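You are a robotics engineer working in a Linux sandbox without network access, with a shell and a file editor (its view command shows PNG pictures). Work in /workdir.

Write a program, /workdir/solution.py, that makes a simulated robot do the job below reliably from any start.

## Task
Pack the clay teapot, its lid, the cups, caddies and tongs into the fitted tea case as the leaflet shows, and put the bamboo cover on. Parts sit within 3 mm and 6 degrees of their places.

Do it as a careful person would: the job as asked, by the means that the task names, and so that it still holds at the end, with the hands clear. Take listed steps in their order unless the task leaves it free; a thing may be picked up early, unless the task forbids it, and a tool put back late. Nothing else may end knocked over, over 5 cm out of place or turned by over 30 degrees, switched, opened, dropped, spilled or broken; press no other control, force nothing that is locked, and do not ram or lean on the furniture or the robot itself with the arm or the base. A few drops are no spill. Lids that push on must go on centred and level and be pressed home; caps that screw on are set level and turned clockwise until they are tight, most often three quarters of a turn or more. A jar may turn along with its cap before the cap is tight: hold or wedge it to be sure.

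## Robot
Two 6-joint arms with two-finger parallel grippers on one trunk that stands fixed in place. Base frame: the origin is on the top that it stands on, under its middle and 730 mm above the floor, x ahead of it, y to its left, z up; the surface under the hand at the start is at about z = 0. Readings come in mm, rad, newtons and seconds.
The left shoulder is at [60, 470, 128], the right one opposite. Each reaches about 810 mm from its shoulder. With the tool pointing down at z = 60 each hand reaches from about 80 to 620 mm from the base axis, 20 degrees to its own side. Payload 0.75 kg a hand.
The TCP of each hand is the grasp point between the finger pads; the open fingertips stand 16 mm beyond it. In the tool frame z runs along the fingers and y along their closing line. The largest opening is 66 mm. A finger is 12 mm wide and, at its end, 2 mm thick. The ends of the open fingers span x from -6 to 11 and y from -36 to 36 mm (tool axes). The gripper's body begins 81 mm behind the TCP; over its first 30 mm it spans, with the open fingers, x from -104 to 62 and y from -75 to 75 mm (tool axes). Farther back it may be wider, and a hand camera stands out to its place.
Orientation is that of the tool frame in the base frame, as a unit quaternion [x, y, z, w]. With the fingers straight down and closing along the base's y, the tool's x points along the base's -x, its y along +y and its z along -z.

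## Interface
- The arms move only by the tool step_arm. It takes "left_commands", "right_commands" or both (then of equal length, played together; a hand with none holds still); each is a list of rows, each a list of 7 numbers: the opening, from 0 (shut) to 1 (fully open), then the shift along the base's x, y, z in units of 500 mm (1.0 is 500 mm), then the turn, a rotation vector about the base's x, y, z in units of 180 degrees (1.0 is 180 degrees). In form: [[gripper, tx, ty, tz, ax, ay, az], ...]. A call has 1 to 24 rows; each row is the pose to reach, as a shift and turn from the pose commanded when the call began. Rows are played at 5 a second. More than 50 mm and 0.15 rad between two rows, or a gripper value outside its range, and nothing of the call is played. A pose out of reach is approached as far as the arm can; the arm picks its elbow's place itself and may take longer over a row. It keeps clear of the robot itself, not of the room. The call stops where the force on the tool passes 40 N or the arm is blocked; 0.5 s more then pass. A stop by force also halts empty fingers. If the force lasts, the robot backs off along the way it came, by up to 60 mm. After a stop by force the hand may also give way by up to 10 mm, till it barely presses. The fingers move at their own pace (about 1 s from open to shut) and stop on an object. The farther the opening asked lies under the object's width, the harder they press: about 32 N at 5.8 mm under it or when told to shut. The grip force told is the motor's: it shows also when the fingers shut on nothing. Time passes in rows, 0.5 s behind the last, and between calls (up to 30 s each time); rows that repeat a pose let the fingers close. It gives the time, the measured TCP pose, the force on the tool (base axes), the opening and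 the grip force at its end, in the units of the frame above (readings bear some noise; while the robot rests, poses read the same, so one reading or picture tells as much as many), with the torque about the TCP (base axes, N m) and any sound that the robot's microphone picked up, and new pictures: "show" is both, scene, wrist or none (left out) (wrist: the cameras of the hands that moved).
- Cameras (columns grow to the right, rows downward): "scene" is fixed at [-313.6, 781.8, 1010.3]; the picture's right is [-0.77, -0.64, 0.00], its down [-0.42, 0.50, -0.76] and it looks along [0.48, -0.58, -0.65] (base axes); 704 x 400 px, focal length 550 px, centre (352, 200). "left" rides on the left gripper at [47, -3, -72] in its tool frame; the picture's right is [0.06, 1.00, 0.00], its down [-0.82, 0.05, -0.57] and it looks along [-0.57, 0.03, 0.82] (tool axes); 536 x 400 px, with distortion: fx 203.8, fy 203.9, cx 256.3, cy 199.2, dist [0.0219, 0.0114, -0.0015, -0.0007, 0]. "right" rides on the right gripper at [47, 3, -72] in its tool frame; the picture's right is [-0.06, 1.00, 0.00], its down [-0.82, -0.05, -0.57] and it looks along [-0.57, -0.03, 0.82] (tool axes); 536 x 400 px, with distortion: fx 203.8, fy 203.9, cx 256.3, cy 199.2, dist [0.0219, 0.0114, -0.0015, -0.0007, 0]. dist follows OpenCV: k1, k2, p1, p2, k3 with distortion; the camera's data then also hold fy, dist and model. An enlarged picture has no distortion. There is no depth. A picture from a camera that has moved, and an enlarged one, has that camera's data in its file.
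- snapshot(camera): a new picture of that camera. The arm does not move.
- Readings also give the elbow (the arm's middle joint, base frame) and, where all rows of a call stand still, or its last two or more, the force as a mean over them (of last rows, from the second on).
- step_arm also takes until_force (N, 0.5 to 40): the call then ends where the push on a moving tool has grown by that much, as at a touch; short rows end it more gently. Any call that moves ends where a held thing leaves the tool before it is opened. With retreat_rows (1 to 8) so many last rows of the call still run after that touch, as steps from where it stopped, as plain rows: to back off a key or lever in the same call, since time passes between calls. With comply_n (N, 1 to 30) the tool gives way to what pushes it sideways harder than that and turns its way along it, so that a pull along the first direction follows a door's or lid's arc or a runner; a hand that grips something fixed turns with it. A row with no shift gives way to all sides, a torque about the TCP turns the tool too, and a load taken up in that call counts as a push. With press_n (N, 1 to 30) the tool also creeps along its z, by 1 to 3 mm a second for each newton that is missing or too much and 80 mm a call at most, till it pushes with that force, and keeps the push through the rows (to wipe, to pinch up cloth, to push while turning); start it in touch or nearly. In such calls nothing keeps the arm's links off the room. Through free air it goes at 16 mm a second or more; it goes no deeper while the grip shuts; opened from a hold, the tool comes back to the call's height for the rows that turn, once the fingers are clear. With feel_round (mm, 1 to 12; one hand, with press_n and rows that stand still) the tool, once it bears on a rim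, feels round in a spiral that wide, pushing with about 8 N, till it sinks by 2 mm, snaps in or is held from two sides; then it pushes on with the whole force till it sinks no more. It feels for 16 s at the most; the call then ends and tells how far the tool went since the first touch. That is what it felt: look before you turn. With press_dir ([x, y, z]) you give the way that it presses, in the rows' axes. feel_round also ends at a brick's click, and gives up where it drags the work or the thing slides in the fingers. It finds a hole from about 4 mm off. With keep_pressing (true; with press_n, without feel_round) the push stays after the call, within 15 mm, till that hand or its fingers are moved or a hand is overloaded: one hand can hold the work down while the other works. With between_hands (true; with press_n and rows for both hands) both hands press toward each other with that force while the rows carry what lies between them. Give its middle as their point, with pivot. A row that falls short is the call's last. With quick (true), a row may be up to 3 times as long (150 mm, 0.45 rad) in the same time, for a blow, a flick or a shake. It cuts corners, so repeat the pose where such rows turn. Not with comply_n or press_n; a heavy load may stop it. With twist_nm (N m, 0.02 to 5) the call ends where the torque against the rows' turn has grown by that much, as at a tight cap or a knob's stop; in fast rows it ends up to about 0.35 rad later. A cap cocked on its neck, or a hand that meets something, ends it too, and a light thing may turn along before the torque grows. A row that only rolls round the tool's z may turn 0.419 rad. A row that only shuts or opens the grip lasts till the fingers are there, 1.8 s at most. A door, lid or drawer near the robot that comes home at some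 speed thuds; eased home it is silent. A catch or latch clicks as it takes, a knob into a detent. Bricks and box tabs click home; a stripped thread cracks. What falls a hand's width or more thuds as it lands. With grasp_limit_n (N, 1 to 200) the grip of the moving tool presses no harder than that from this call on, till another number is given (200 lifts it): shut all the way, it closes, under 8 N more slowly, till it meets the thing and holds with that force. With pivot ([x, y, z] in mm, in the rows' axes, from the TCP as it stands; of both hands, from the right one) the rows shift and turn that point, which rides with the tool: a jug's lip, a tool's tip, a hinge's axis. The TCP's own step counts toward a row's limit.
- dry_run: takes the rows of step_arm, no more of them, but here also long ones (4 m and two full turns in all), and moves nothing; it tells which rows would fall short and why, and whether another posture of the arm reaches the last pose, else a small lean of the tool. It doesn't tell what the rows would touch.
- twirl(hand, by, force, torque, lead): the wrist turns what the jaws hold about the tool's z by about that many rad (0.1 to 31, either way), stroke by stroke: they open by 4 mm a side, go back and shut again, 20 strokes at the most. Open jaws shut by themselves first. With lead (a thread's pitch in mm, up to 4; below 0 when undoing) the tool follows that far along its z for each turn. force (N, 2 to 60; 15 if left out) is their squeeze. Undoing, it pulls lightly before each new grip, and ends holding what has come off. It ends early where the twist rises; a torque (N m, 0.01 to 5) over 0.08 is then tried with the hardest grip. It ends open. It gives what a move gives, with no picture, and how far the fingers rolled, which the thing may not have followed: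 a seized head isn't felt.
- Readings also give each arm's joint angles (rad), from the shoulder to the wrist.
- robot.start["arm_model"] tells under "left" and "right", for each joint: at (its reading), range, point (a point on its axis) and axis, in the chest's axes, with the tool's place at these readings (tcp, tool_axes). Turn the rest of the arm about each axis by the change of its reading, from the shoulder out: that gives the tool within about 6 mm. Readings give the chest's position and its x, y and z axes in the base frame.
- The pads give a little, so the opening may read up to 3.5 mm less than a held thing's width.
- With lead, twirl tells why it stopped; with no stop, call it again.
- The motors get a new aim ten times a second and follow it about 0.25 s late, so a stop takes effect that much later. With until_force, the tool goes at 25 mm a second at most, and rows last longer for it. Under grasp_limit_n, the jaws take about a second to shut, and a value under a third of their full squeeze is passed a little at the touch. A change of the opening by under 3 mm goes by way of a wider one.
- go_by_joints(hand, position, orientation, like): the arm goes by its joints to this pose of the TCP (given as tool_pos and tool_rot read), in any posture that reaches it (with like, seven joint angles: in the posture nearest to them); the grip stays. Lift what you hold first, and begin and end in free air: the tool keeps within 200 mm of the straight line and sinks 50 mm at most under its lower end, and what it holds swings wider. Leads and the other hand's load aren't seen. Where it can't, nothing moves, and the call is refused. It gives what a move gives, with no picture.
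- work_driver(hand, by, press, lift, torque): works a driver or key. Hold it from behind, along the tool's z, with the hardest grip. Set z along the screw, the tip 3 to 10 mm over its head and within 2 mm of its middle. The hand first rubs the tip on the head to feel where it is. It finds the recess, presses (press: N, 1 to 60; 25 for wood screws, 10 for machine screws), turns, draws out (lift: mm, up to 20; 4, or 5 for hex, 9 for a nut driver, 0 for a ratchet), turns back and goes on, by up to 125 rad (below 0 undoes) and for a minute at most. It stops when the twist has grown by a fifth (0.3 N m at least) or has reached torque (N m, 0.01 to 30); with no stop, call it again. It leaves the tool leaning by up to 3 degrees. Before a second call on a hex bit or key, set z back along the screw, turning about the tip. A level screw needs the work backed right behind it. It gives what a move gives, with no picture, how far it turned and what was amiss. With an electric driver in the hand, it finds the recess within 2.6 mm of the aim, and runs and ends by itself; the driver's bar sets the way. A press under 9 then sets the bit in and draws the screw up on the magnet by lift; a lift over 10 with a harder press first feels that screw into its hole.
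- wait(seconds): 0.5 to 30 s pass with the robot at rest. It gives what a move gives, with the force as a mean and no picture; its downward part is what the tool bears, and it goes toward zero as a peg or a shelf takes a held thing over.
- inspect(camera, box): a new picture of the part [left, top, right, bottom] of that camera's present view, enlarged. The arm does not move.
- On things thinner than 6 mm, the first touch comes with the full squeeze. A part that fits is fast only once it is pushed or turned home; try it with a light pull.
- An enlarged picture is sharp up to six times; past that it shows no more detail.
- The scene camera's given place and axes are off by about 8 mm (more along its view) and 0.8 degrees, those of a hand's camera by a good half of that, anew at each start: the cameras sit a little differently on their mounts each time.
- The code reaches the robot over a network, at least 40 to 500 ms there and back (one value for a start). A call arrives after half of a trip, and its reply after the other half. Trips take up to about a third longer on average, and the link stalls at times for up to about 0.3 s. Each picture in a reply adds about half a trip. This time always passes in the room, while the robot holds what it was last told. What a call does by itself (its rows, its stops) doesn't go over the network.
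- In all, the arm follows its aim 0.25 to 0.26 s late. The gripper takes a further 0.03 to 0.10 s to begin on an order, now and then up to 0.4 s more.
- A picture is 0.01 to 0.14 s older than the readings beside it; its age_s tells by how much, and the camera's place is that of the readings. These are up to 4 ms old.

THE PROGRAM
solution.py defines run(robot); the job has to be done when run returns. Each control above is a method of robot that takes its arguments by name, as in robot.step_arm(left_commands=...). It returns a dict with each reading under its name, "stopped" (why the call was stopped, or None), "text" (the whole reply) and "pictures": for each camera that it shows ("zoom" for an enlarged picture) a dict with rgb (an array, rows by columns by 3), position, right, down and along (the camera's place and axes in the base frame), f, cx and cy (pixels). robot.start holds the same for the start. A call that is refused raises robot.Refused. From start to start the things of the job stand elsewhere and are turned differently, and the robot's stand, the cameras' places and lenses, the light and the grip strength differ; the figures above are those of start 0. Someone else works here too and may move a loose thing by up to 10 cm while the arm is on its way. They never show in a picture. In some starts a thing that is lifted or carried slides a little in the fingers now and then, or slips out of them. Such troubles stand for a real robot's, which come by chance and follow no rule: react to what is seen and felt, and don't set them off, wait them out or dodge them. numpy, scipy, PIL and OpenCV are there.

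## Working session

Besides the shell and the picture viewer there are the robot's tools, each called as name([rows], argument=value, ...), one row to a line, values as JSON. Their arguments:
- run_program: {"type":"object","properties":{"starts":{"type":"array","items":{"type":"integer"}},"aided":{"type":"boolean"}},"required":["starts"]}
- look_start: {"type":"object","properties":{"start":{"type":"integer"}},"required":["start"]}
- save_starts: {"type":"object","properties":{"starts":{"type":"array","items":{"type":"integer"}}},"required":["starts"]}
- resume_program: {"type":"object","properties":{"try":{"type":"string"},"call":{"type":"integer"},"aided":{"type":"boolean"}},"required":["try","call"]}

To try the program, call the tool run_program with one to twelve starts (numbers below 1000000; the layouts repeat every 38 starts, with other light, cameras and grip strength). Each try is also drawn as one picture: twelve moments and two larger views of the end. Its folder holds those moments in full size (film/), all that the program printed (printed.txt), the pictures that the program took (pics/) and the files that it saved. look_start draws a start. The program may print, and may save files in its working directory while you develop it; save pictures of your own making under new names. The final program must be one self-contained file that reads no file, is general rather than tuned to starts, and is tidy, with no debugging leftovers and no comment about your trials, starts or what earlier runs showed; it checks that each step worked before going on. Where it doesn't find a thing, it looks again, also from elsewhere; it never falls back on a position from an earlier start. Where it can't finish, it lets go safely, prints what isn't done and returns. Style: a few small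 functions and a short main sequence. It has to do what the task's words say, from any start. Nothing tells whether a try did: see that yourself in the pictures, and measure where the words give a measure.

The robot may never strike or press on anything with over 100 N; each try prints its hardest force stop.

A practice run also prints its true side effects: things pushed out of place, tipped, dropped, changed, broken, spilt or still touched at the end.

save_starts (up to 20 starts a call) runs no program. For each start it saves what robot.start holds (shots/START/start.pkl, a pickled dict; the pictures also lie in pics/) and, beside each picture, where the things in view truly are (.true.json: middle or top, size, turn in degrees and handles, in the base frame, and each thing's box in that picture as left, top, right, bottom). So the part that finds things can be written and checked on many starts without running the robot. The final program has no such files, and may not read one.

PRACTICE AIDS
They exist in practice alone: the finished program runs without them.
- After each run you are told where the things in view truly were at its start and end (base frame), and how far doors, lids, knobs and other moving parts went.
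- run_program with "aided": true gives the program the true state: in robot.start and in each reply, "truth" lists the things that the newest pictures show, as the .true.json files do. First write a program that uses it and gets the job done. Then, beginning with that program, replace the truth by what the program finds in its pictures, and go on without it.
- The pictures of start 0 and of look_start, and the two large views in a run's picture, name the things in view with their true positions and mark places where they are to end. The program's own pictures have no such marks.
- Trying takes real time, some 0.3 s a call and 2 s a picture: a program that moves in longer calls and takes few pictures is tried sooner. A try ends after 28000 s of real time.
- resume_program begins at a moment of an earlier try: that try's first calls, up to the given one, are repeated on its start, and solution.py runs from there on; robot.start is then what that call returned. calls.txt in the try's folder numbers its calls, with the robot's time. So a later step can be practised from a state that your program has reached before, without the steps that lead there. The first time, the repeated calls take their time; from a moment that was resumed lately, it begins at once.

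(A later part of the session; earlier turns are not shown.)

resume_program(try="021_start188", call=435)

```text
start 188: the program ran to its end; ended at 623 s after 0 calls; force stops 0; side effects: none; picture: runs/022_start188/film.png
truly, at the start (base frame, mm): fitted tea case middle [300.0, -64.0, 12.0], turned -89.0 degrees; bamboo tongs middle [451.0, -2.0, 9.0], turned -47.0 degrees; clay teapot middle [107.0, 236.0, 30.0], turned -141.0 degrees; clay lid middle [124.0, 75.0, 13.0], turned -104.0 degrees; celadon cup middle [61.0, -92.0, 19.0], turned 160.0 degrees; celadon cup middle [239.0, -259.0, 19.0], turned -143.0 degrees; celadon cup middle [449.0, -175.0, 19.0], turned -37.0 degrees; celadon cup middle [450.0, -386.0, 19.0], turned 106.0 degrees; square caddy middle [175.0, -105.0, 31.0], turned 85.0 degrees; six-sided caddy middle [393.0, -299.0, 31.0], turned -12.0 degrees; bamboo cover middle [464.0, 243.0, 56.0], turned -170.0 degrees; leaflet middle [633.0, -86.0, 133.0], turned -90.0 degrees
truly, at the end (base frame, mm): fitted tea case middle [300.0, -64.0, 12.0], turned -89.0 degrees; bamboo tongs middle [262.0, -41.0, 25.0], turned -88.0 degrees; clay teapot middle [317.0, -3.0, 40.0], turned -89.0 degrees; clay lid middle [317.0, -5.0, 76.0], turned -111.0 degrees; celadon cup middle [318.0, -89.0, 53.0], turned 173.0 degrees; celadon cup middle [318.0, -89.0, 41.0], turned -144.0 degrees; celadon cup middle [318.0, -90.0, 29.0], turned -18.0 degrees; celadon cup middle [319.0, -88.0, 65.0], turned 115.0 degrees; square caddy middle [329.0, -158.0, 41.0], turned 92.0 degrees; six-sided caddy middle [276.0, -158.0, 41.0], turned -29.0 degrees; bamboo cover middle [464.0, 243.0, 56.0], turned -170.0 degrees; leaflet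 middle [633.0, -86.0, 133.0], turned -90.0 degrees
```

resume_program(try="021_start189", call=416)

```text
start 189: the program ran to its end; ended at 579 s after 0 calls; force stops 0; side effects: none; picture: runs/023_start189/film.png
truly, at the start (base frame, mm): fitted tea case middle [306.0, -98.0, 12.0], turned -94.0 degrees; bamboo tongs middle [494.0, -144.0, 9.0], turned -75.0 degrees; clay teapot middle [153.0, 156.0, 30.0], turned -97.0 degrees; clay lid middle [454.0, -15.0, 13.0], turned -155.0 degrees; celadon cup middle [159.0, -354.0, 19.0], turned -5.0 degrees; celadon cup middle [292.0, -307.0, 19.0], turned 115.0 degrees; celadon cup middle [179.0, -109.0, 19.0], turned -56.0 degrees; celadon cup middle [488.0, -318.0, 19.0], turned -94.0 degrees; square caddy middle [116.0, -218.0, 31.0], turned -179.0 degrees; six-sided caddy middle [420.0, -91.0, 31.0], turned -14.0 degrees; bamboo cover middle [396.0, 227.0, 56.0], turned 167.0 degrees; leaflet middle [640.0, -202.0, 133.0], turned -89.0 degrees
truly, at the end (base frame, mm): fitted tea case middle [306.0, -98.0, 12.0], turned -94.0 degrees; bamboo tongs middle [270.0, -70.0, 25.0], turned -95.0 degrees; clay teapot middle [327.0, -38.0, 40.0], turned -95.0 degrees; clay lid middle [327.0, -38.0, 76.0], turned -147.0 degrees; celadon cup middle [320.0, -126.0, 65.0], turned 17.0 degrees; celadon cup middle [320.0, -125.0, 41.0], turned 118.0 degrees; celadon cup middle [321.0, -125.0, 29.0], turned -55.0 degrees; celadon cup middle [320.0, -126.0, 53.0], turned -92.0 degrees; square caddy middle [325.0, -194.0, 41.0], turned 176.0 degrees; six-sided caddy middle [273.0, -190.0, 41.0], turned -34.0 degrees; bamboo cover middle [396.0, 227.0, 56.0], turned 167.0 degrees; leaflet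 middle [640.0, -202.0, 133.0], turned -89.0 degrees
```

resume_program(try="021_start190", call=404)

```text
start 190: the program ran to its end; ended at 676 s after 0 calls; force stops 0; side effects: none; picture: runs/024_start190/film.png
truly, at the start (base frame, mm): fitted tea case middle [324.0, 24.0, 12.0], turned -91.0 degrees; bamboo tongs middle [123.0, -189.0, 9.0], turned -99.0 degrees; clay teapot middle [132.0, -3.0, 30.0], turned -67.0 degrees; clay lid middle [344.0, 242.0, 13.0], turned -128.0 degrees; celadon cup middle [459.0, -107.0, 19.0], turned 0.0 degrees; celadon cup middle [400.0, -399.0, 19.0], turned 33.0 degrees; celadon cup middle [212.0, -365.0, 19.0], turned 44.0 degrees; celadon cup middle [376.0, -181.0, 19.0], turned 173.0 degrees; square caddy middle [266.0, -284.0, 31.0], turned 160.0 degrees; six-sided caddy middle [359.0, -281.0, 31.0], turned 176.0 degrees; bamboo cover middle [574.0, 288.0, 56.0], turned -80.0 degrees; leaflet middle [643.0, -100.0, 133.0], turned -93.0 degrees
truly, at the end (base frame, mm): fitted tea case middle [324.0, 24.0, 12.0], turned -91.0 degrees; bamboo tongs middle [287.0, 49.0, 25.0], turned -91.0 degrees; clay teapot middle [342.0, 85.0, 40.0], turned -92.0 degrees; clay lid middle [343.0, 84.0, 76.0], turned -126.0 degrees; celadon cup middle [341.0, -2.0, 29.0], turned -5.0 degrees; celadon cup middle [341.0, -2.0, 65.0], turned 26.0 degrees; celadon cup middle [341.0, -2.0, 53.0], turned 41.0 degrees; celadon cup middle [341.0, -3.0, 41.0], turned 170.0 degrees; square caddy middle [349.0, -71.0, 41.0], turned 178.0 degrees; six-sided caddy middle [294.0, -70.0, 41.0], turned -152.0 degrees; bamboo cover middle [574.0, 288.0, 56.0], turned -80.0 degrees; leaflet middle [643.0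, -100.0, 133.0], turned -93.0 degrees
```

resume_program(try="021_start191", call=462)

```text
start 191: the program ran to its end; ended at 678 s after 0 calls; force stops 0; side effects: none; picture: runs/025_start191/film.png
truly, at the start (base frame, mm): fitted tea case middle [290.0, -18.0, 12.0], turned -84.0 degrees; bamboo tongs middle [402.0, 27.0, 9.0], turned -86.0 degrees; clay teapot middle [131.0, 9.0, 30.0], turned 140.0 degrees; clay lid middle [256.0, 210.0, 13.0], turned -59.0 degrees; celadon cup middle [154.0, -200.0, 19.0], turned -173.0 degrees; celadon cup middle [336.0, -429.0, 19.0], turned -162.0 degrees; celadon cup middle [210.0, -309.0, 19.0], turned -116.0 degrees; celadon cup middle [67.0, -214.0, 19.0], turned -164.0 degrees; square caddy middle [313.0, -294.0, 31.0], turned -41.0 degrees; six-sided caddy middle [389.0, -252.0, 31.0], turned -37.0 degrees; bamboo cover middle [489.0, 254.0, 56.0], turned 110.0 degrees; leaflet middle [570.0, -225.0, 133.0], turned -88.0 degrees
truly, at the end (base frame, mm): fitted tea case middle [290.0, -18.0, 12.0], turned -84.0 degrees; bamboo tongs middle [251.0, 3.0, 25.0], turned -84.0 degrees; clay teapot middle [301.0, 46.0, 40.0], turned -84.0 degrees; clay lid middle [302.0, 45.0, 76.0], turned -54.0 degrees; celadon cup middle [310.0, -42.0, 29.0], turned -164.0 degrees; celadon cup middle [311.0, -41.0, 65.0], turned -153.0 degrees; celadon cup middle [310.0, -41.0, 53.0], turned -108.0 degrees; celadon cup middle [311.0, -41.0, 41.0], turned -163.0 degrees; square caddy middle [327.0, -109.0, 41.0], turned 6.0 degrees; six-sided caddy middle [274.0, -114.0, 41.0], turned -26.0 degrees; bamboo cover middle [489.0, 254.0, 56.0], turned 110.0 degrees; leaflet middle [571.0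, -225.0, 133.0], turned -88.0 degrees
```

resume_program(try="021_start192", call=408)

```text
start 192: the program ran to its end; ended at 558 s after 0 calls; force stops 0; side effects: none; picture: runs/026_start192/film.png
truly, at the start (base frame, mm): fitted tea case middle [319.0, 55.0, 12.0], turned -89.0 degrees; bamboo tongs middle [450.0, 114.0, 9.0], turned -112.0 degrees; clay teapot middle [223.0, 345.0, 30.0], turned 131.0 degrees; clay lid middle [365.0, 255.0, 13.0], turned -101.0 degrees; celadon cup middle [251.0, -127.0, 19.0], turned 87.0 degrees; celadon cup middle [191.0, -285.0, 19.0], turned 63.0 degrees; celadon cup middle [167.0, 162.0, 19.0], turned 54.0 degrees; celadon cup middle [350.0, -344.0, 19.0], turned 165.0 degrees; square caddy middle [199.0, -47.0, 31.0], turned -169.0 degrees; six-sided caddy middle [381.0, -124.0, 31.0], turned 148.0 degrees; bamboo cover middle [498.0, 386.0, 56.0], turned 84.0 degrees
truly, at the end (base frame, mm): fitted tea case middle [319.0, 55.0, 12.0], turned -89.0 degrees; bamboo tongs middle [283.0, 80.0, 25.0], turned -89.0 degrees; clay teapot middle [335.0, 117.0, 40.0], turned -89.0 degrees; clay lid middle [336.0, 115.0, 76.0], turned -100.0 degrees; celadon cup middle [336.0, 30.0, 41.0], turned 89.0 degrees; celadon cup middle [337.0, 30.0, 53.0], turned 64.0 degrees; celadon cup middle [336.0, 30.0, 29.0], turned 55.0 degrees; celadon cup middle [337.0, 29.0, 65.0], turned 163.0 degrees; square caddy middle [348.0, -39.0, 41.0], turned -179.0 degrees; six-sided caddy middle [293.0, -39.0, 41.0], turned 91.0 degrees; bamboo cover middle [498.0, 386.0, 56.0], turned 84.0 degrees; leaflet middle [645.0, -96.0, 133.0], turned -88.0 degrees
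```

resume_program(try="021_start193", call=384)

```text
start 193: the program ran to its end; ended at 633 s after 0 calls; force stops 0; side effects: none; picture: runs/027_start193/film.png
truly, at the start (base frame, mm): fitted tea case middle [292.0, -47.0, 12.0], turned -83.0 degrees; bamboo tongs middle [438.0, -77.0, 9.0], turned -71.0 degrees; clay teapot middle [160.0, 238.0, 30.0], turned 4.0 degrees; clay lid middle [285.0, 180.0, 13.0], turned 109.0 degrees; celadon cup middle [61.0, -281.0, 19.0], turned 108.0 degrees; celadon cup middle [124.0, -105.0, 19.0], turned 167.0 degrees; celadon cup middle [257.0, -252.0, 19.0], turned 140.0 degrees; celadon cup middle [367.0, -400.0, 19.0], turned 134.0 degrees; square caddy middle [464.0, -182.0, 31.0], turned -92.0 degrees; six-sided caddy middle [282.0, -413.0, 31.0], turned -100.0 degrees; bamboo cover middle [537.0, 222.0, 56.0], turned -95.0 degrees; leaflet middle [636.0, -151.0, 133.0], turned -86.0 degrees
truly, at the end (base frame, mm): fitted tea case middle [292.0, -47.0, 12.0], turned -83.0 degrees; bamboo tongs middle [253.0, -26.0, 25.0], turned -83.0 degrees; clay teapot middle [301.0, 16.0, 40.0], turned -83.0 degrees; clay lid middle [302.0, 14.0, 76.0], turned 95.0 degrees; celadon cup middle [311.0, -69.0, 53.0], turned 103.0 degrees; celadon cup middle [312.0, -71.0, 29.0], turned 165.0 degrees; celadon cup middle [312.0, -70.0, 41.0], turned 137.0 degrees; celadon cup middle [312.0, -70.0, 65.0], turned 104.0 degrees; square caddy middle [330.0, -136.0, 41.0], turned -82.0 degrees; six-sided caddy middle [277.0, -142.0, 41.0], turned -83.0 degrees; bamboo cover middle [537.0, 222.0, 56.0], turned -95.0 degrees; leaflet middle [636.0, -151.0, 133.0], turned -86.0 degrees
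```

resume_program(try="021_start194", call=538)

```text
start 194: the program ran to its end; ended at 860 s after 0 calls; force stops 0; side effects: none; picture: runs/028_start194/film.png
truly, at the start (base frame, mm): fitted tea case middle [353.0, -35.0, 12.0], turned -96.0 degrees; bamboo tongs middle [500.0, -296.0, 9.0], turned 85.0 degrees; clay teapot middle [177.0, 223.0, 30.0], turned 50.0 degrees; clay lid middle [361.0, 211.0, 13.0], turned 44.0 degrees; celadon cup middle [159.0, -67.0, 19.0], turned 88.0 degrees; celadon cup middle [391.0, -301.0, 19.0], turned -49.0 degrees; celadon cup middle [160.0, -154.0, 19.0], turned 26.0 degrees; celadon cup middle [88.0, -317.0, 19.0], turned 163.0 degrees; square caddy middle [33.0, -204.0, 31.0], turned -98.0 degrees; six-sided caddy middle [488.0, -138.0, 31.0], turned -119.0 degrees; bamboo cover middle [581.0, 283.0, 56.0], turned 48.0 degrees; leaflet middle [644.0, -162.0, 133.0], turned -90.0 degrees
truly, at the end (base frame, mm): fitted tea case middle [353.0, -35.0, 12.0], turned -96.0 degrees; bamboo tongs middle [319.0, -7.0, 25.0], turned -96.0 degrees; clay teapot middle [377.0, 23.0, 40.0], turned -96.0 degrees; clay lid middle [377.0, 22.0, 76.0], turned 50.0 degrees; celadon cup middle [367.0, -63.0, 29.0], turned 89.0 degrees; celadon cup middle [367.0, -62.0, 53.0], turned -48.0 degrees; celadon cup middle [367.0, -63.0, 41.0], turned 37.0 degrees; celadon cup middle [367.0, -61.0, 65.0], turned 158.0 degrees; square caddy middle [369.0, -132.0, 41.0], turned -96.0 degrees; six-sided caddy middle [316.0, -125.0, 41.0], turned -157.0 degrees; bamboo cover middle [581.0, 283.0, 56.0], turned 48.0 degrees; leaflet middle [644.0, -162.0, 133.0], turned -90.0 degrees
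```

resume_program(try="021_start195", call=604)

```text
start 195: the program ran to its end; ended at 875 s after 0 calls; force stops 0; side effects: none; picture: runs/029_start195/film.png
truly, at the start (base frame, mm): fitted tea case middle [315.0, 100.0, 12.0], turned -90.0 degrees; bamboo tongs middle [168.0, 61.0, 9.0], turned -108.0 degrees; clay teapot middle [213.0, 361.0, 30.0], turned 7.0 degrees; clay lid middle [176.0, 253.0, 13.0], turned -164.0 degrees; celadon cup middle [156.0, -56.0, 19.0], turned -66.0 degrees; celadon cup middle [248.0, -251.0, 19.0], turned -64.0 degrees; celadon cup middle [399.0, -286.0, 19.0], turned 119.0 degrees; celadon cup middle [265.0, -136.0, 19.0], turned 166.0 degrees; square caddy middle [449.0, 77.0, 31.0], turned 116.0 degrees; six-sided caddy middle [461.0, -2.0, 31.0], turned -41.0 degrees; bamboo cover middle [525.0, 394.0, 56.0], turned -30.0 degrees; leaflet middle [625.0, -38.0, 133.0], turned -90.0 degrees
truly, at the end (base frame, mm): fitted tea case middle [315.0, 100.0, 12.0], turned -90.0 degrees; bamboo tongs middle [278.0, 125.0, 25.0], turned -90.0 degrees; clay teapot middle [332.0, 161.0, 40.0], turned -90.0 degrees; clay lid middle [331.0, 160.0, 76.0], turned -155.0 degrees; celadon cup middle [333.0, 75.0, 29.0], turned 31.0 degrees; celadon cup middle [331.0, 75.0, 53.0], turned -157.0 degrees; celadon cup middle [330.0, 75.0, 65.0], turned 117.0 degrees; celadon cup middle [332.0, 75.0, 41.0], turned 177.0 degrees; square caddy middle [341.0, 7.0, 41.0], turned 90.0 degrees; six-sided caddy middle [287.0, 6.0, 41.0], turned -90.0 degrees; bamboo cover middle [525.0, 394.0, 56.0], turned -30.0 degrees; leaflet middle [625.0, -38.0, 133.0], turned -90.0 degrees
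```

resume_program(try="021_start196", call=396)

```text
start 196: the program ran to its end; ended at 565 s after 0 calls; force stops 0; side effects: none; picture: runs/030_start196/film.png
truly, at the start (base frame, mm): fitted tea case middle [265.0, -100.0, 12.0], turned -90.0 degrees; bamboo tongs middle [394.0, -35.0, 9.0], turned 65.0 degrees; clay teapot middle [156.0, 186.0, 30.0], turned 141.0 degrees; clay lid middle [326.0, 172.0, 13.0], turned 5.0 degrees; celadon cup middle [99.0, -190.0, 19.0], turned 81.0 degrees; celadon cup middle [243.0, -452.0, 19.0], turned -116.0 degrees; celadon cup middle [95.0, -86.0, 19.0], turned -14.0 degrees; celadon cup middle [-9.0, -232.0, 19.0], turned 169.0 degrees; square caddy middle [400.0, -162.0, 31.0], turned -85.0 degrees; six-sided caddy middle [307.0, -337.0, 31.0], turned -36.0 degrees; bamboo cover middle [460.0, 200.0, 56.0], turned -81.0 degrees; leaflet middle [560.0, -261.0, 133.0], turned -92.0 degrees
truly, at the end (base frame, mm): fitted tea case middle [265.0, -100.0, 12.0], turned -90.0 degrees; bamboo tongs middle [228.0, -75.0, 25.0], turned -90.0 degrees; clay teapot middle [282.0, -39.0, 40.0], turned -91.0 degrees; clay lid middle [282.0, -40.0, 76.0], turned -5.0 degrees; celadon cup middle [282.0, -125.0, 41.0], turned 74.0 degrees; celadon cup middle [283.0, -125.0, 65.0], turned -112.0 degrees; celadon cup middle [282.0, -126.0, 29.0], turned -13.0 degrees; celadon cup middle [283.0, -125.0, 53.0], turned 173.0 degrees; square caddy middle [292.0, -195.0, 41.0], turned -90.0 degrees; six-sided caddy middle [237.0, -195.0, 41.0], turned -29.0 degrees; bamboo cover middle [460.0, 200.0, 56.0], turned -81.0 degrees; leaflet middle [560.0, -261.0, 133.0], turned -92.0 degrees
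```

resume_program(try="021_start197", call=384)

```text
start 197: the program ran to its end; ended at 526 s after 0 calls; force stops 0; side effects: none; picture: runs/031_start197/film.png
truly, at the start (base frame, mm): fitted tea case middle [256.0, -33.0, 12.0], turned -86.0 degrees; bamboo tongs middle [398.0, 76.0, 9.0], turned -53.0 degrees; clay teapot middle [185.0, 368.0, 30.0], turned 12.0 degrees; clay lid middle [246.0, 192.0, 13.0], turned -165.0 degrees; celadon cup middle [197.0, -259.0, 19.0], turned 7.0 degrees; celadon cup middle [40.0, -112.0, 19.0], turned -157.0 degrees; celadon cup middle [94.0, -220.0, 19.0], turned -173.0 degrees; celadon cup middle [297.0, -362.0, 19.0], turned -157.0 degrees; square caddy middle [151.0, -366.0, 31.0], turned 74.0 degrees; six-sided caddy middle [331.0, -241.0, 31.0], turned 136.0 degrees; bamboo cover middle [463.0, 371.0, 56.0], turned -110.0 degrees; leaflet middle [566.0, -132.0, 133.0], turned -92.0 degrees
truly, at the end (base frame, mm): fitted tea case middle [256.0, -33.0, 12.0], turned -86.0 degrees; bamboo tongs middle [217.0, -10.0, 25.0], turned -85.0 degrees; clay teapot middle [269.0, 29.0, 40.0], turned -86.0 degrees; clay lid middle [268.0, 28.0, 76.0], turned -173.0 degrees; celadon cup middle [275.0, -57.0, 41.0], turned -2.0 degrees; celadon cup middle [275.0, -57.0, 29.0], turned -167.0 degrees; celadon cup middle [275.0, -57.0, 53.0], turned -173.0 degrees; celadon cup middle [274.0, -57.0, 65.0], turned -164.0 degrees; square caddy middle [290.0, -123.0, 41.0], turned 94.0 degrees; six-sided caddy middle [237.0, -128.0, 41.0], turned 154.0 degrees; bamboo cover middle [463.0, 371.0, 56.0], turned -110.0 degrees; leaflet middle [566.0, -132.0, 133.0], turned -92.0 degrees
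```

resume_program(try="021_start198", call=394)

```text
start 198: the program ran to its end; ended at 597 s after 0 calls; force stops 0; side effects: none; picture: runs/032_start198/film.png
truly, at the start (base frame, mm): fitted tea case middle [339.0, -59.0, 12.0], turned -85.0 degrees; bamboo tongs middle [462.0, -73.0, 9.0], turned -86.0 degrees; clay teapot middle [240.0, 274.0, 30.0], turned 28.0 degrees; clay lid middle [175.0, 99.0, 13.0], turned 165.0 degrees; celadon cup middle [193.0, -77.0, 19.0], turned 24.0 degrees; celadon cup middle [421.0, -276.0, 19.0], turned 96.0 degrees; celadon cup middle [153.0, -298.0, 19.0], turned -146.0 degrees; celadon cup middle [206.0, -432.0, 19.0], turned 84.0 degrees; square caddy middle [72.0, -284.0, 31.0], turned 106.0 degrees; six-sided caddy middle [357.0, -398.0, 31.0], turned 169.0 degrees; bamboo cover middle [522.0, 194.0, 56.0], turned 7.0 degrees; leaflet middle [646.0, -139.0, 133.0], turned -90.0 degrees
truly, at the end (base frame, mm): fitted tea case middle [339.0, -59.0, 12.0], turned -85.0 degrees; bamboo tongs middle [300.0, -38.0, 25.0], turned -85.0 degrees; clay teapot middle [351.0, 3.0, 40.0], turned -86.0 degrees; clay lid middle [351.0, 2.0, 76.0], turned 158.0 degrees; celadon cup middle [360.0, -83.0, 29.0], turned 27.0 degrees; celadon cup middle [360.0, -84.0, 41.0], turned 95.0 degrees; celadon cup middle [359.0, -83.0, 53.0], turned -165.0 degrees; celadon cup middle [359.0, -82.0, 65.0], turned -8.0 degrees; square caddy middle [375.0, -151.0, 41.0], turned 96.0 degrees; six-sided caddy middle [321.0, -155.0, 41.0], turned 155.0 degrees; bamboo cover middle [522.0, 194.0, 56.0], turned 7.0 degrees; leaflet middle [646.0, -139.0, 133.0], turned -90.0 degrees
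```

resume_program(try="021_start199", call=527)

```text
start 199: the program ran to its end; ended at 673 s after 0 calls; force stops 0; side effects: none; picture: runs/033_start199/film.png
truly, at the start (base frame, mm): fitted tea case middle [342.0, 65.0, 12.0], turned -96.0 degrees; bamboo tongs middle [466.0, 147.0, 9.0], turned -84.0 degrees; clay teapot middle [127.0, 316.0, 30.0], turned -78.0 degrees; clay lid middle [338.0, 346.0, 13.0], turned 118.0 degrees; celadon cup middle [124.0, -23.0, 19.0], turned -96.0 degrees; celadon cup middle [256.0, -172.0, 19.0], turned 147.0 degrees; celadon cup middle [176.0, 87.0, 19.0], turned 58.0 degrees; celadon cup middle [360.0, -364.0, 19.0], turned -121.0 degrees; square caddy middle [488.0, -8.0, 31.0], turned 11.0 degrees; six-sided caddy middle [388.0, -176.0, 31.0], turned 72.0 degrees; bamboo cover middle [605.0, 377.0, 56.0], turned -61.0 degrees; leaflet middle [631.0, -113.0, 133.0], turned -91.0 degrees
truly, at the end (base frame, mm): fitted tea case middle [342.0, 65.0, 12.0], turned -96.0 degrees; bamboo tongs middle [308.0, 93.0, 25.0], turned -96.0 degrees; clay teapot middle [364.0, 125.0, 40.0], turned -96.0 degrees; clay lid middle [364.0, 123.0, 76.0], turned 113.0 degrees; celadon cup middle [355.0, 40.0, 41.0], turned -68.0 degrees; celadon cup middle [355.0, 40.0, 53.0], turned 143.0 degrees; celadon cup middle [356.0, 40.0, 29.0], turned 53.0 degrees; celadon cup middle [356.0, 39.0, 65.0], turned -72.0 degrees; square caddy middle [359.0, -31.0, 41.0], turned 85.0 degrees; six-sided caddy middle [306.0, -26.0, 41.0], turned 85.0 degrees; bamboo cover middle [605.0, 377.0, 56.0], turned -61.0 degrees; leaflet middle [631.0, -113.0, 133.0], turned -91.0 degrees
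```

```bash
cd /workdir && cat solution.py | head -3 && cp old/solution_final1.py solution.py && md5sum solution.py runs/021_start188/solution.py runs/021_start199/solution.py && cat > dev/t60.py <<'EOF'
import numpy as np
# case, tongs, teapot, lid, 4 cups, square, hexagon (x y z turn) before the cover; then case and cover at the end
D={
188:"300 -64 12 -89;262 -41 25 -88;317 -3 40 -89;317 -5 76 0;318 -89 53 0;318 -89 41 0;318 -90 29 0;319 -88 65 0;329 -158 41 92;276 -158 41 -29;301 -64 12 -89;302 -65 66 91",
189:"306 -98 12 -94;270 -70 25 -95;327 -38 40 -95;327 -38 76 0;320 -126 65 0;320 -125 41 0;321 -125 29 0;320 -126 53 0;325 -194 41 176;273 -190 41 -34;306 -98 12 -94;305 -99 66 85",
190:"324 24 12 -91;287 49 25 -91;342 85 40 -92;343 84 76 0;341 -2 29 0;341 -2 65 0;341 -2 53 0;341 -3 41 0;349 -71 41 178;294 -70 41 -152;324 24 12 -91;324 25 66 -91",
191:"290 -18 12 -84;251 3 25 -84;301 46 40 -84;302 45 76 0;310 -42 29 0;311 -41 65 0;310 -41 53 0;311 -41 41 0;327 -109 41 6;274 -114 41 -26;290 -18 12 -84;291 -19 66 96",
192:"319 55 12 -89;283 80 25 -89;335 117 40 -89;336 115 76 0;336 30 41 0;337 30 53 0;336 30 29 0;337 29 65 0;348 -39 41 -179;293 -39 41 91;319 55 12 -89;319 54 66 91",
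193:"292 -47 12 -83;253 -26 25 -83;301 16 40 -83;302 14 76 0;311 -69 53 0;312 -71 29 0;312 -70 41 0;312 -70 65 0;330 -136 41 -82;277 -142 41 -83;292 -47 12 -83;294 -48 66 -83",
194:"353 -35 12 -96;319 -7 25 -96;377 23 40 -96;377 22 76 0;367 -63 29 0;367 -62 53 0;367 -63 41 0;367 -61 65 0;369 -132 41 -96;316 -125 41 -157;353 -35 12 -96;353 -36 66 -96",
195:"315 100 12 -90;278 125 25 -90;332 161 40 -90;331 160 76 0;333 75 29 0;331 75 53 0;330 75 65 0;332 75 41 0;341 7 41 90;287 6 41 -90;315 100 12 -90;314 100 66 -90",
196:"265 -100 12 -90;228 -75 25 -90;282 -39 40 -91;282 -40 76 0;282 -125 41 0;283 -125 65 0;282 -126 29 0;283 -125 53 0;292 -195 41 -90;237 -195 41 -29;265 -100 12 -90;265 -101 66 -90",
197:"256 -33 12 -86;217 -10 25 -85;269 29 40 -86;268 28 76 0;275 -57 41 0;275 -57 29 0;275 -57 53 0;274 -57 65 0;290 -123 41 94;237 -128 41 154;256 -33 12 -86;256 -33 66 -86",
198:"339 -59 12 -85;300 -38 25 -85;351 3 40 -86;351 2 76 0;360 -83 29 0;360 -84 41 0;359 -83 53 0;359 -82 65 0;375 -151 41 96;321 -155 41 155;340 -59 12 -85;339 -60 66 -85",
199:"342 65 12 -96;308 93 25 -96;364 125 40 -96;364 123 76 0;355 40 41 0;355 40 53 0;356 40 29 0;356 39 65 0;359 -31 41 85;306 -26 41 85;342 65 12 -96;341 66 66 -96",
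}
P=[("tongs",-25.3,-37,360),("pot",-60,17,360),("lid",-60,17,0)]+[("cup",25,17,0)]*4+[("sq",94,27,90),("hex",94,-27,60)]
def off(case,t,p):
    a=np.radians(case[3]);R=np.array([[np.cos(a),-np.sin(a)],[np.sin(a),np.cos(a)]])
    d=np.linalg.norm(t[:2]-case[:2]-R@p[1:3]);s=p[3]
    return d,(abs((t[3]-case[3]+s/2)%s-s/2) if s else 0)
for k,v in D.items():
    T=np.array([r.split() for r in v.split(';')],float)
    o=np.array([off(T[0],t,p) for t,p in zip(T[1:10],P)]+[off(T[10],T[11],("cover",0,0,180))])
    print(k,' '.join('%.1f'%d for d in o[:,0]),'| max %.1f mm %.0f deg'%tuple(o.max(0)),'| z',sorted(T[1:10,2].astype(int).tolist()))
EOF
python dev/t60.py
```

```text
def run(robot):
    pass
57f0b0c2612b24db9db167dab4fd712b  solution.py
57f0b0c2612b24db9db167dab4fd712b  runs/021_start188/solution.py
57f0b0c2612b24db9db167dab4fd712b  runs/021_start199/solution.py
188 1.7 1.3 1.7 0.6 0.6 1.4 1.7 0.6 1.4 1.4 | max 1.7 mm 1 deg | z [25, 29, 40, 41, 41, 41, 53, 65, 76]
189 0.9 1.3 1.3 2.2 1.5 0.9 2.2 1.4 0.5 1.4 | max 2.2 mm 1 deg | z [25, 29, 40, 41, 41, 41, 53, 65, 76]
190 1.0 1.3 1.0 0.8 0.8 0.8 1.8 0.6 1.4 1.0 | max 1.8 mm 1 deg | z [25, 29, 40, 41, 41, 41, 53, 65, 76]
191 0.5 2.6 2.1 1.0 1.5 0.5 1.5 0.5 1.1 1.4 | max 2.6 mm 2 deg | z [25, 29, 40, 41, 41, 41, 53, 65, 76]
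192 1.5 1.7 1.1 0.5 0.6 0.5 1.4 0.6 0.8 1.0 | max 1.7 mm 0 deg | z [25, 29, 40, 41, 41, 41, 53, 65, 76]
193 0.9 1.5 0.8 1.2 1.3 0.3 0.3 1.0 1.6 2.2 | max 2.2 mm 1 deg | z [25, 29, 40, 41, 41, 41, 53, 65, 76]
194 1.0 0.8 1.2 1.4 0.5 1.4 0.7 1.2 0.7 1.0 | max 1.4 mm 1 deg | z [25, 29, 40, 41, 41, 41, 53, 65, 76]
195 0.3 1.0 1.0 1.0 1.0 2.0 0.0 1.4 1.0 1.0 | max 2.0 mm 0 deg | z [25, 29, 40, 41, 41, 41, 53, 65, 76]
196 0.3 1.0 0.0 0.0 1.0 1.0 1.0 1.0 1.4 1.0 | max 1.4 mm 1 deg | z [25, 29, 40, 41, 41, 41, 53, 65, 76]
197 0.5 1.0 0.8 0.4 0.4 0.4 0.7 2.0 1.5 0.0 | max 2.0 mm 1 deg | z [25, 29, 40, 41, 41, 41, 53, 65, 76]
198 1.0 0.8 0.4 2.0 2.5 1.1 1.0 1.2 0.7 1.4 | max 2.5 mm 1 deg | z [25, 29, 40, 41, 41, 41, 53, 65, 76]
199 1.0 2.4 1.2 2.1 2.1 1.7 0.7 0.3 0.8 1.4 | max 2.4 mm 1 deg | z [25, 29, 40, 41, 41, 41, 53, 65, 76]
```

```bash
cd /workdir/runs && for s in 191 194 195 199; do echo == $s; grep -v -E "^[0-9]+ [0-9.]+ s (step_arm|snapshot|dry_run)$" 021_start$s/calls.txt | cut -c1-200; ls 021_start$s/pics | grep png | sed 's/_\(.\).*/\1/' | tr '\n' ' '; echo; done
```

```text
== 191
1 0.8 s go_by_joints
2 1.6 s go_by_joints
100 181.1 s go_by_joints
000l 000r 000s 008l 011l 014l 018l 021l 024l 030r 034r 037r 040r 044r 047r 051r 055r 059r 063r 066r 070r 074r 082l 086l 090l 094l 097l 101l 105l 112r 115r 117r 126l 129l 133l 139r 142r 146r 151r 154r 157r 168r 170r 172r 178r 197r 200r 202r 208r 210r 212r 214r 221r 225r 231l 234l 236l 243l 245l 247l 249l 258l 262l 267l 270l 272l 278l 280l 282l 284l 290l 295l 301r 303r 305r 311r 314r 316r 318r 326r 330r 334r 336r 339r 345r 347r 349r 351r 359r 364r 368r 370r 372r 378r 380r 382r 384r 393r 397r 401r 403r 405r 411r 414r 416r 418r 426r 430r 434r 436r 438r 444r 447r 449r 451r 459r 463r 467r 469r 471r 478r 480r 482r 484r 492r 496r 502l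 505l 507l 510l 516l 518l 520l 522l 530l 534l 
== 194
1 0.9 s go_by_joints
2 1.8 s go_by_joints
340 567.9 s go_by_joints
418 681.1 s go_by_joints
000l 000r 000s 008l 012l 015l 019l 022l 026l 031r 035r 039r 042r 046r 049r 053r 057r 061r 065r 068r 073r 077r 085l 088l 092l 096l 100l 104l 107l 113r 117r 120r 126l 129l 133l 136l 139l 142l 148r 151r 154r 157r 161r 164r 169r 171r 173r 181r 183r 185r 188r 194r 198r 205l 207l 209l 217l 219l 221l 223l 232l 236l 240l 242l 244l 251l 253l 255l 257l 263l 268l 275r 277r 279r 286r 288r 290r 292r 300r 305r 309r 311r 313r 319r 322r 324r 326r 334r 338r 342r 345r 347r 353r 355r 357r 359r 368r 372r 376r 382r 385r 388r 394l 397l 400l 403l 406l 409l 414r 417r 421r 424r 427r 430r 455r 457r 463r 466r 469r 474r 476r 478r 484r 486r 488r 490r 498r 503r 507r 509r 511r 517r 519r 521r 523r 531r 536r 539r 542r 545r 549r 551r 553r 559r 561r 563r 565r 574r 578r 584l 588l 590l 592l 600l 602l 604l 606l 614l 618l 
== 195
1 0.9 s go_by_joints
2 1.9 s go_by_joints
102 221.2 s go_by_joints
287 510.9 s go_by_joints
334 596.2 s go_by_joints
000l 000r 000s 008l 012l 015l 019l 022l 026l 032r 035r 039r 042r 046r 049r 053r 057r 061r 065r 069r 073r 077r 085l 088l 092l 096l 100l 104l 107l 113l 116l 118l 128l 131l 135l 141l 143l 145l 152l 154l 156l 158l 165l 169l 174l 176l 178l 184l 187l 189l 191l 199l 204l 208l 210l 212l 219l 221l 223l 225l 231l 236l 240l 242l 244l 252l 254l 256l 258l 267l 271l 277r 279r 282r 288r 290r 292r 294r 303r 307r 311r 313r 315r 327r 330r 333r 338r 340r 342r 351r 353r 356r 358r 366r 370r 466l 468l 471l 477l 479l 481l 483l 491l 493l 495l 497l 500l 508l 512l 518r 520r 522r 529r 531r 533r 535r 543r 545r 547r 549r 551r 560r 564r 570l 572l 574l 580l 582l 585l 587l 595l 599l 602l 605l 608l 614r 616r 619r 626r 628r 630r 632r 640r 644r 651l 654l 656l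 658l 665l 667l 669l 671l 679l 683l 
== 199
1 0.8 s go_by_joints
2 1.8 s go_by_joints
294 455.4 s go_by_joints
338 528.0 s go_by_joints
000l 000r 000s 008l 012l 015l 019l 022l 026l 031r 035r 039r 042r 046r 049r 053r 057r 061r 065r 068r 072r 076r 084l 088l 092l 096l 099l 103l 107l 113l 116l 118l 125l 127l 129l 131l 138l 142l 147l 149l 151l 158l 160l 162l 164l 173l 177l 182l 184l 186l 192l 195l 197l 199l 205l 210l 214l 216l 218l 225l 227l 229l 231l 240l 244l 248l 251l 253l 259l 261l 263l 265l 274l 278l 285r 287r 289r 295r 297r 300r 302r 310r 314r 319r 321r 323r 334r 338r 341r 346r 348r 350r 356r 358r 360r 362r 371r 375r 470r 472r 474r 480r 482r 484r 486r 495r 499r 503r 505r 507r 513r 516r 518r 520r 528r 532r 536r 538r 540r 547r 549r 551r 553r 561r 565r 572l 575l 577l 579l 585l 587l 589l 591l 600l 604l 
```

```bash
cd /workdir && cat > dev/t61.py <<'EOF'
import sys,glob,cv2,numpy as np
ims=[]
for a in sys.argv[2:]:
    r,n=a.split(':');f=glob.glob('/workdir/runs/%s/pics/%03d_*.png'%(r,int(n)))[0]
    im=cv2.resize(cv2.imread(f),(402,300),interpolation=cv2.INTER_AREA);im=np.uint8(255*(im/255)**0.7)
    cv2.putText(im,a[-7:],(4,16),0,0.55,(0,255,255),1);ims.append(im)
while len(ims)%4:ims.append(0*ims[0])
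cv2.imwrite(sys.argv[1],np.vstack([np.hstack(ims[i:i+4]) for i in range(0,len(ims),4)]))
EOF
R=021_start; python dev/t61.py dev/a.png ${R}195:{118,128,315,327,358,366,370,471,500,512,560,564} ${R}199:{323,334,375,499}; python dev/t61.py dev/b.png ${R}191:{105,112,117,126,139,168,178,197} ${R}194:{359,368,372,376,382,455,463,474}
```

```text
(no output)
```

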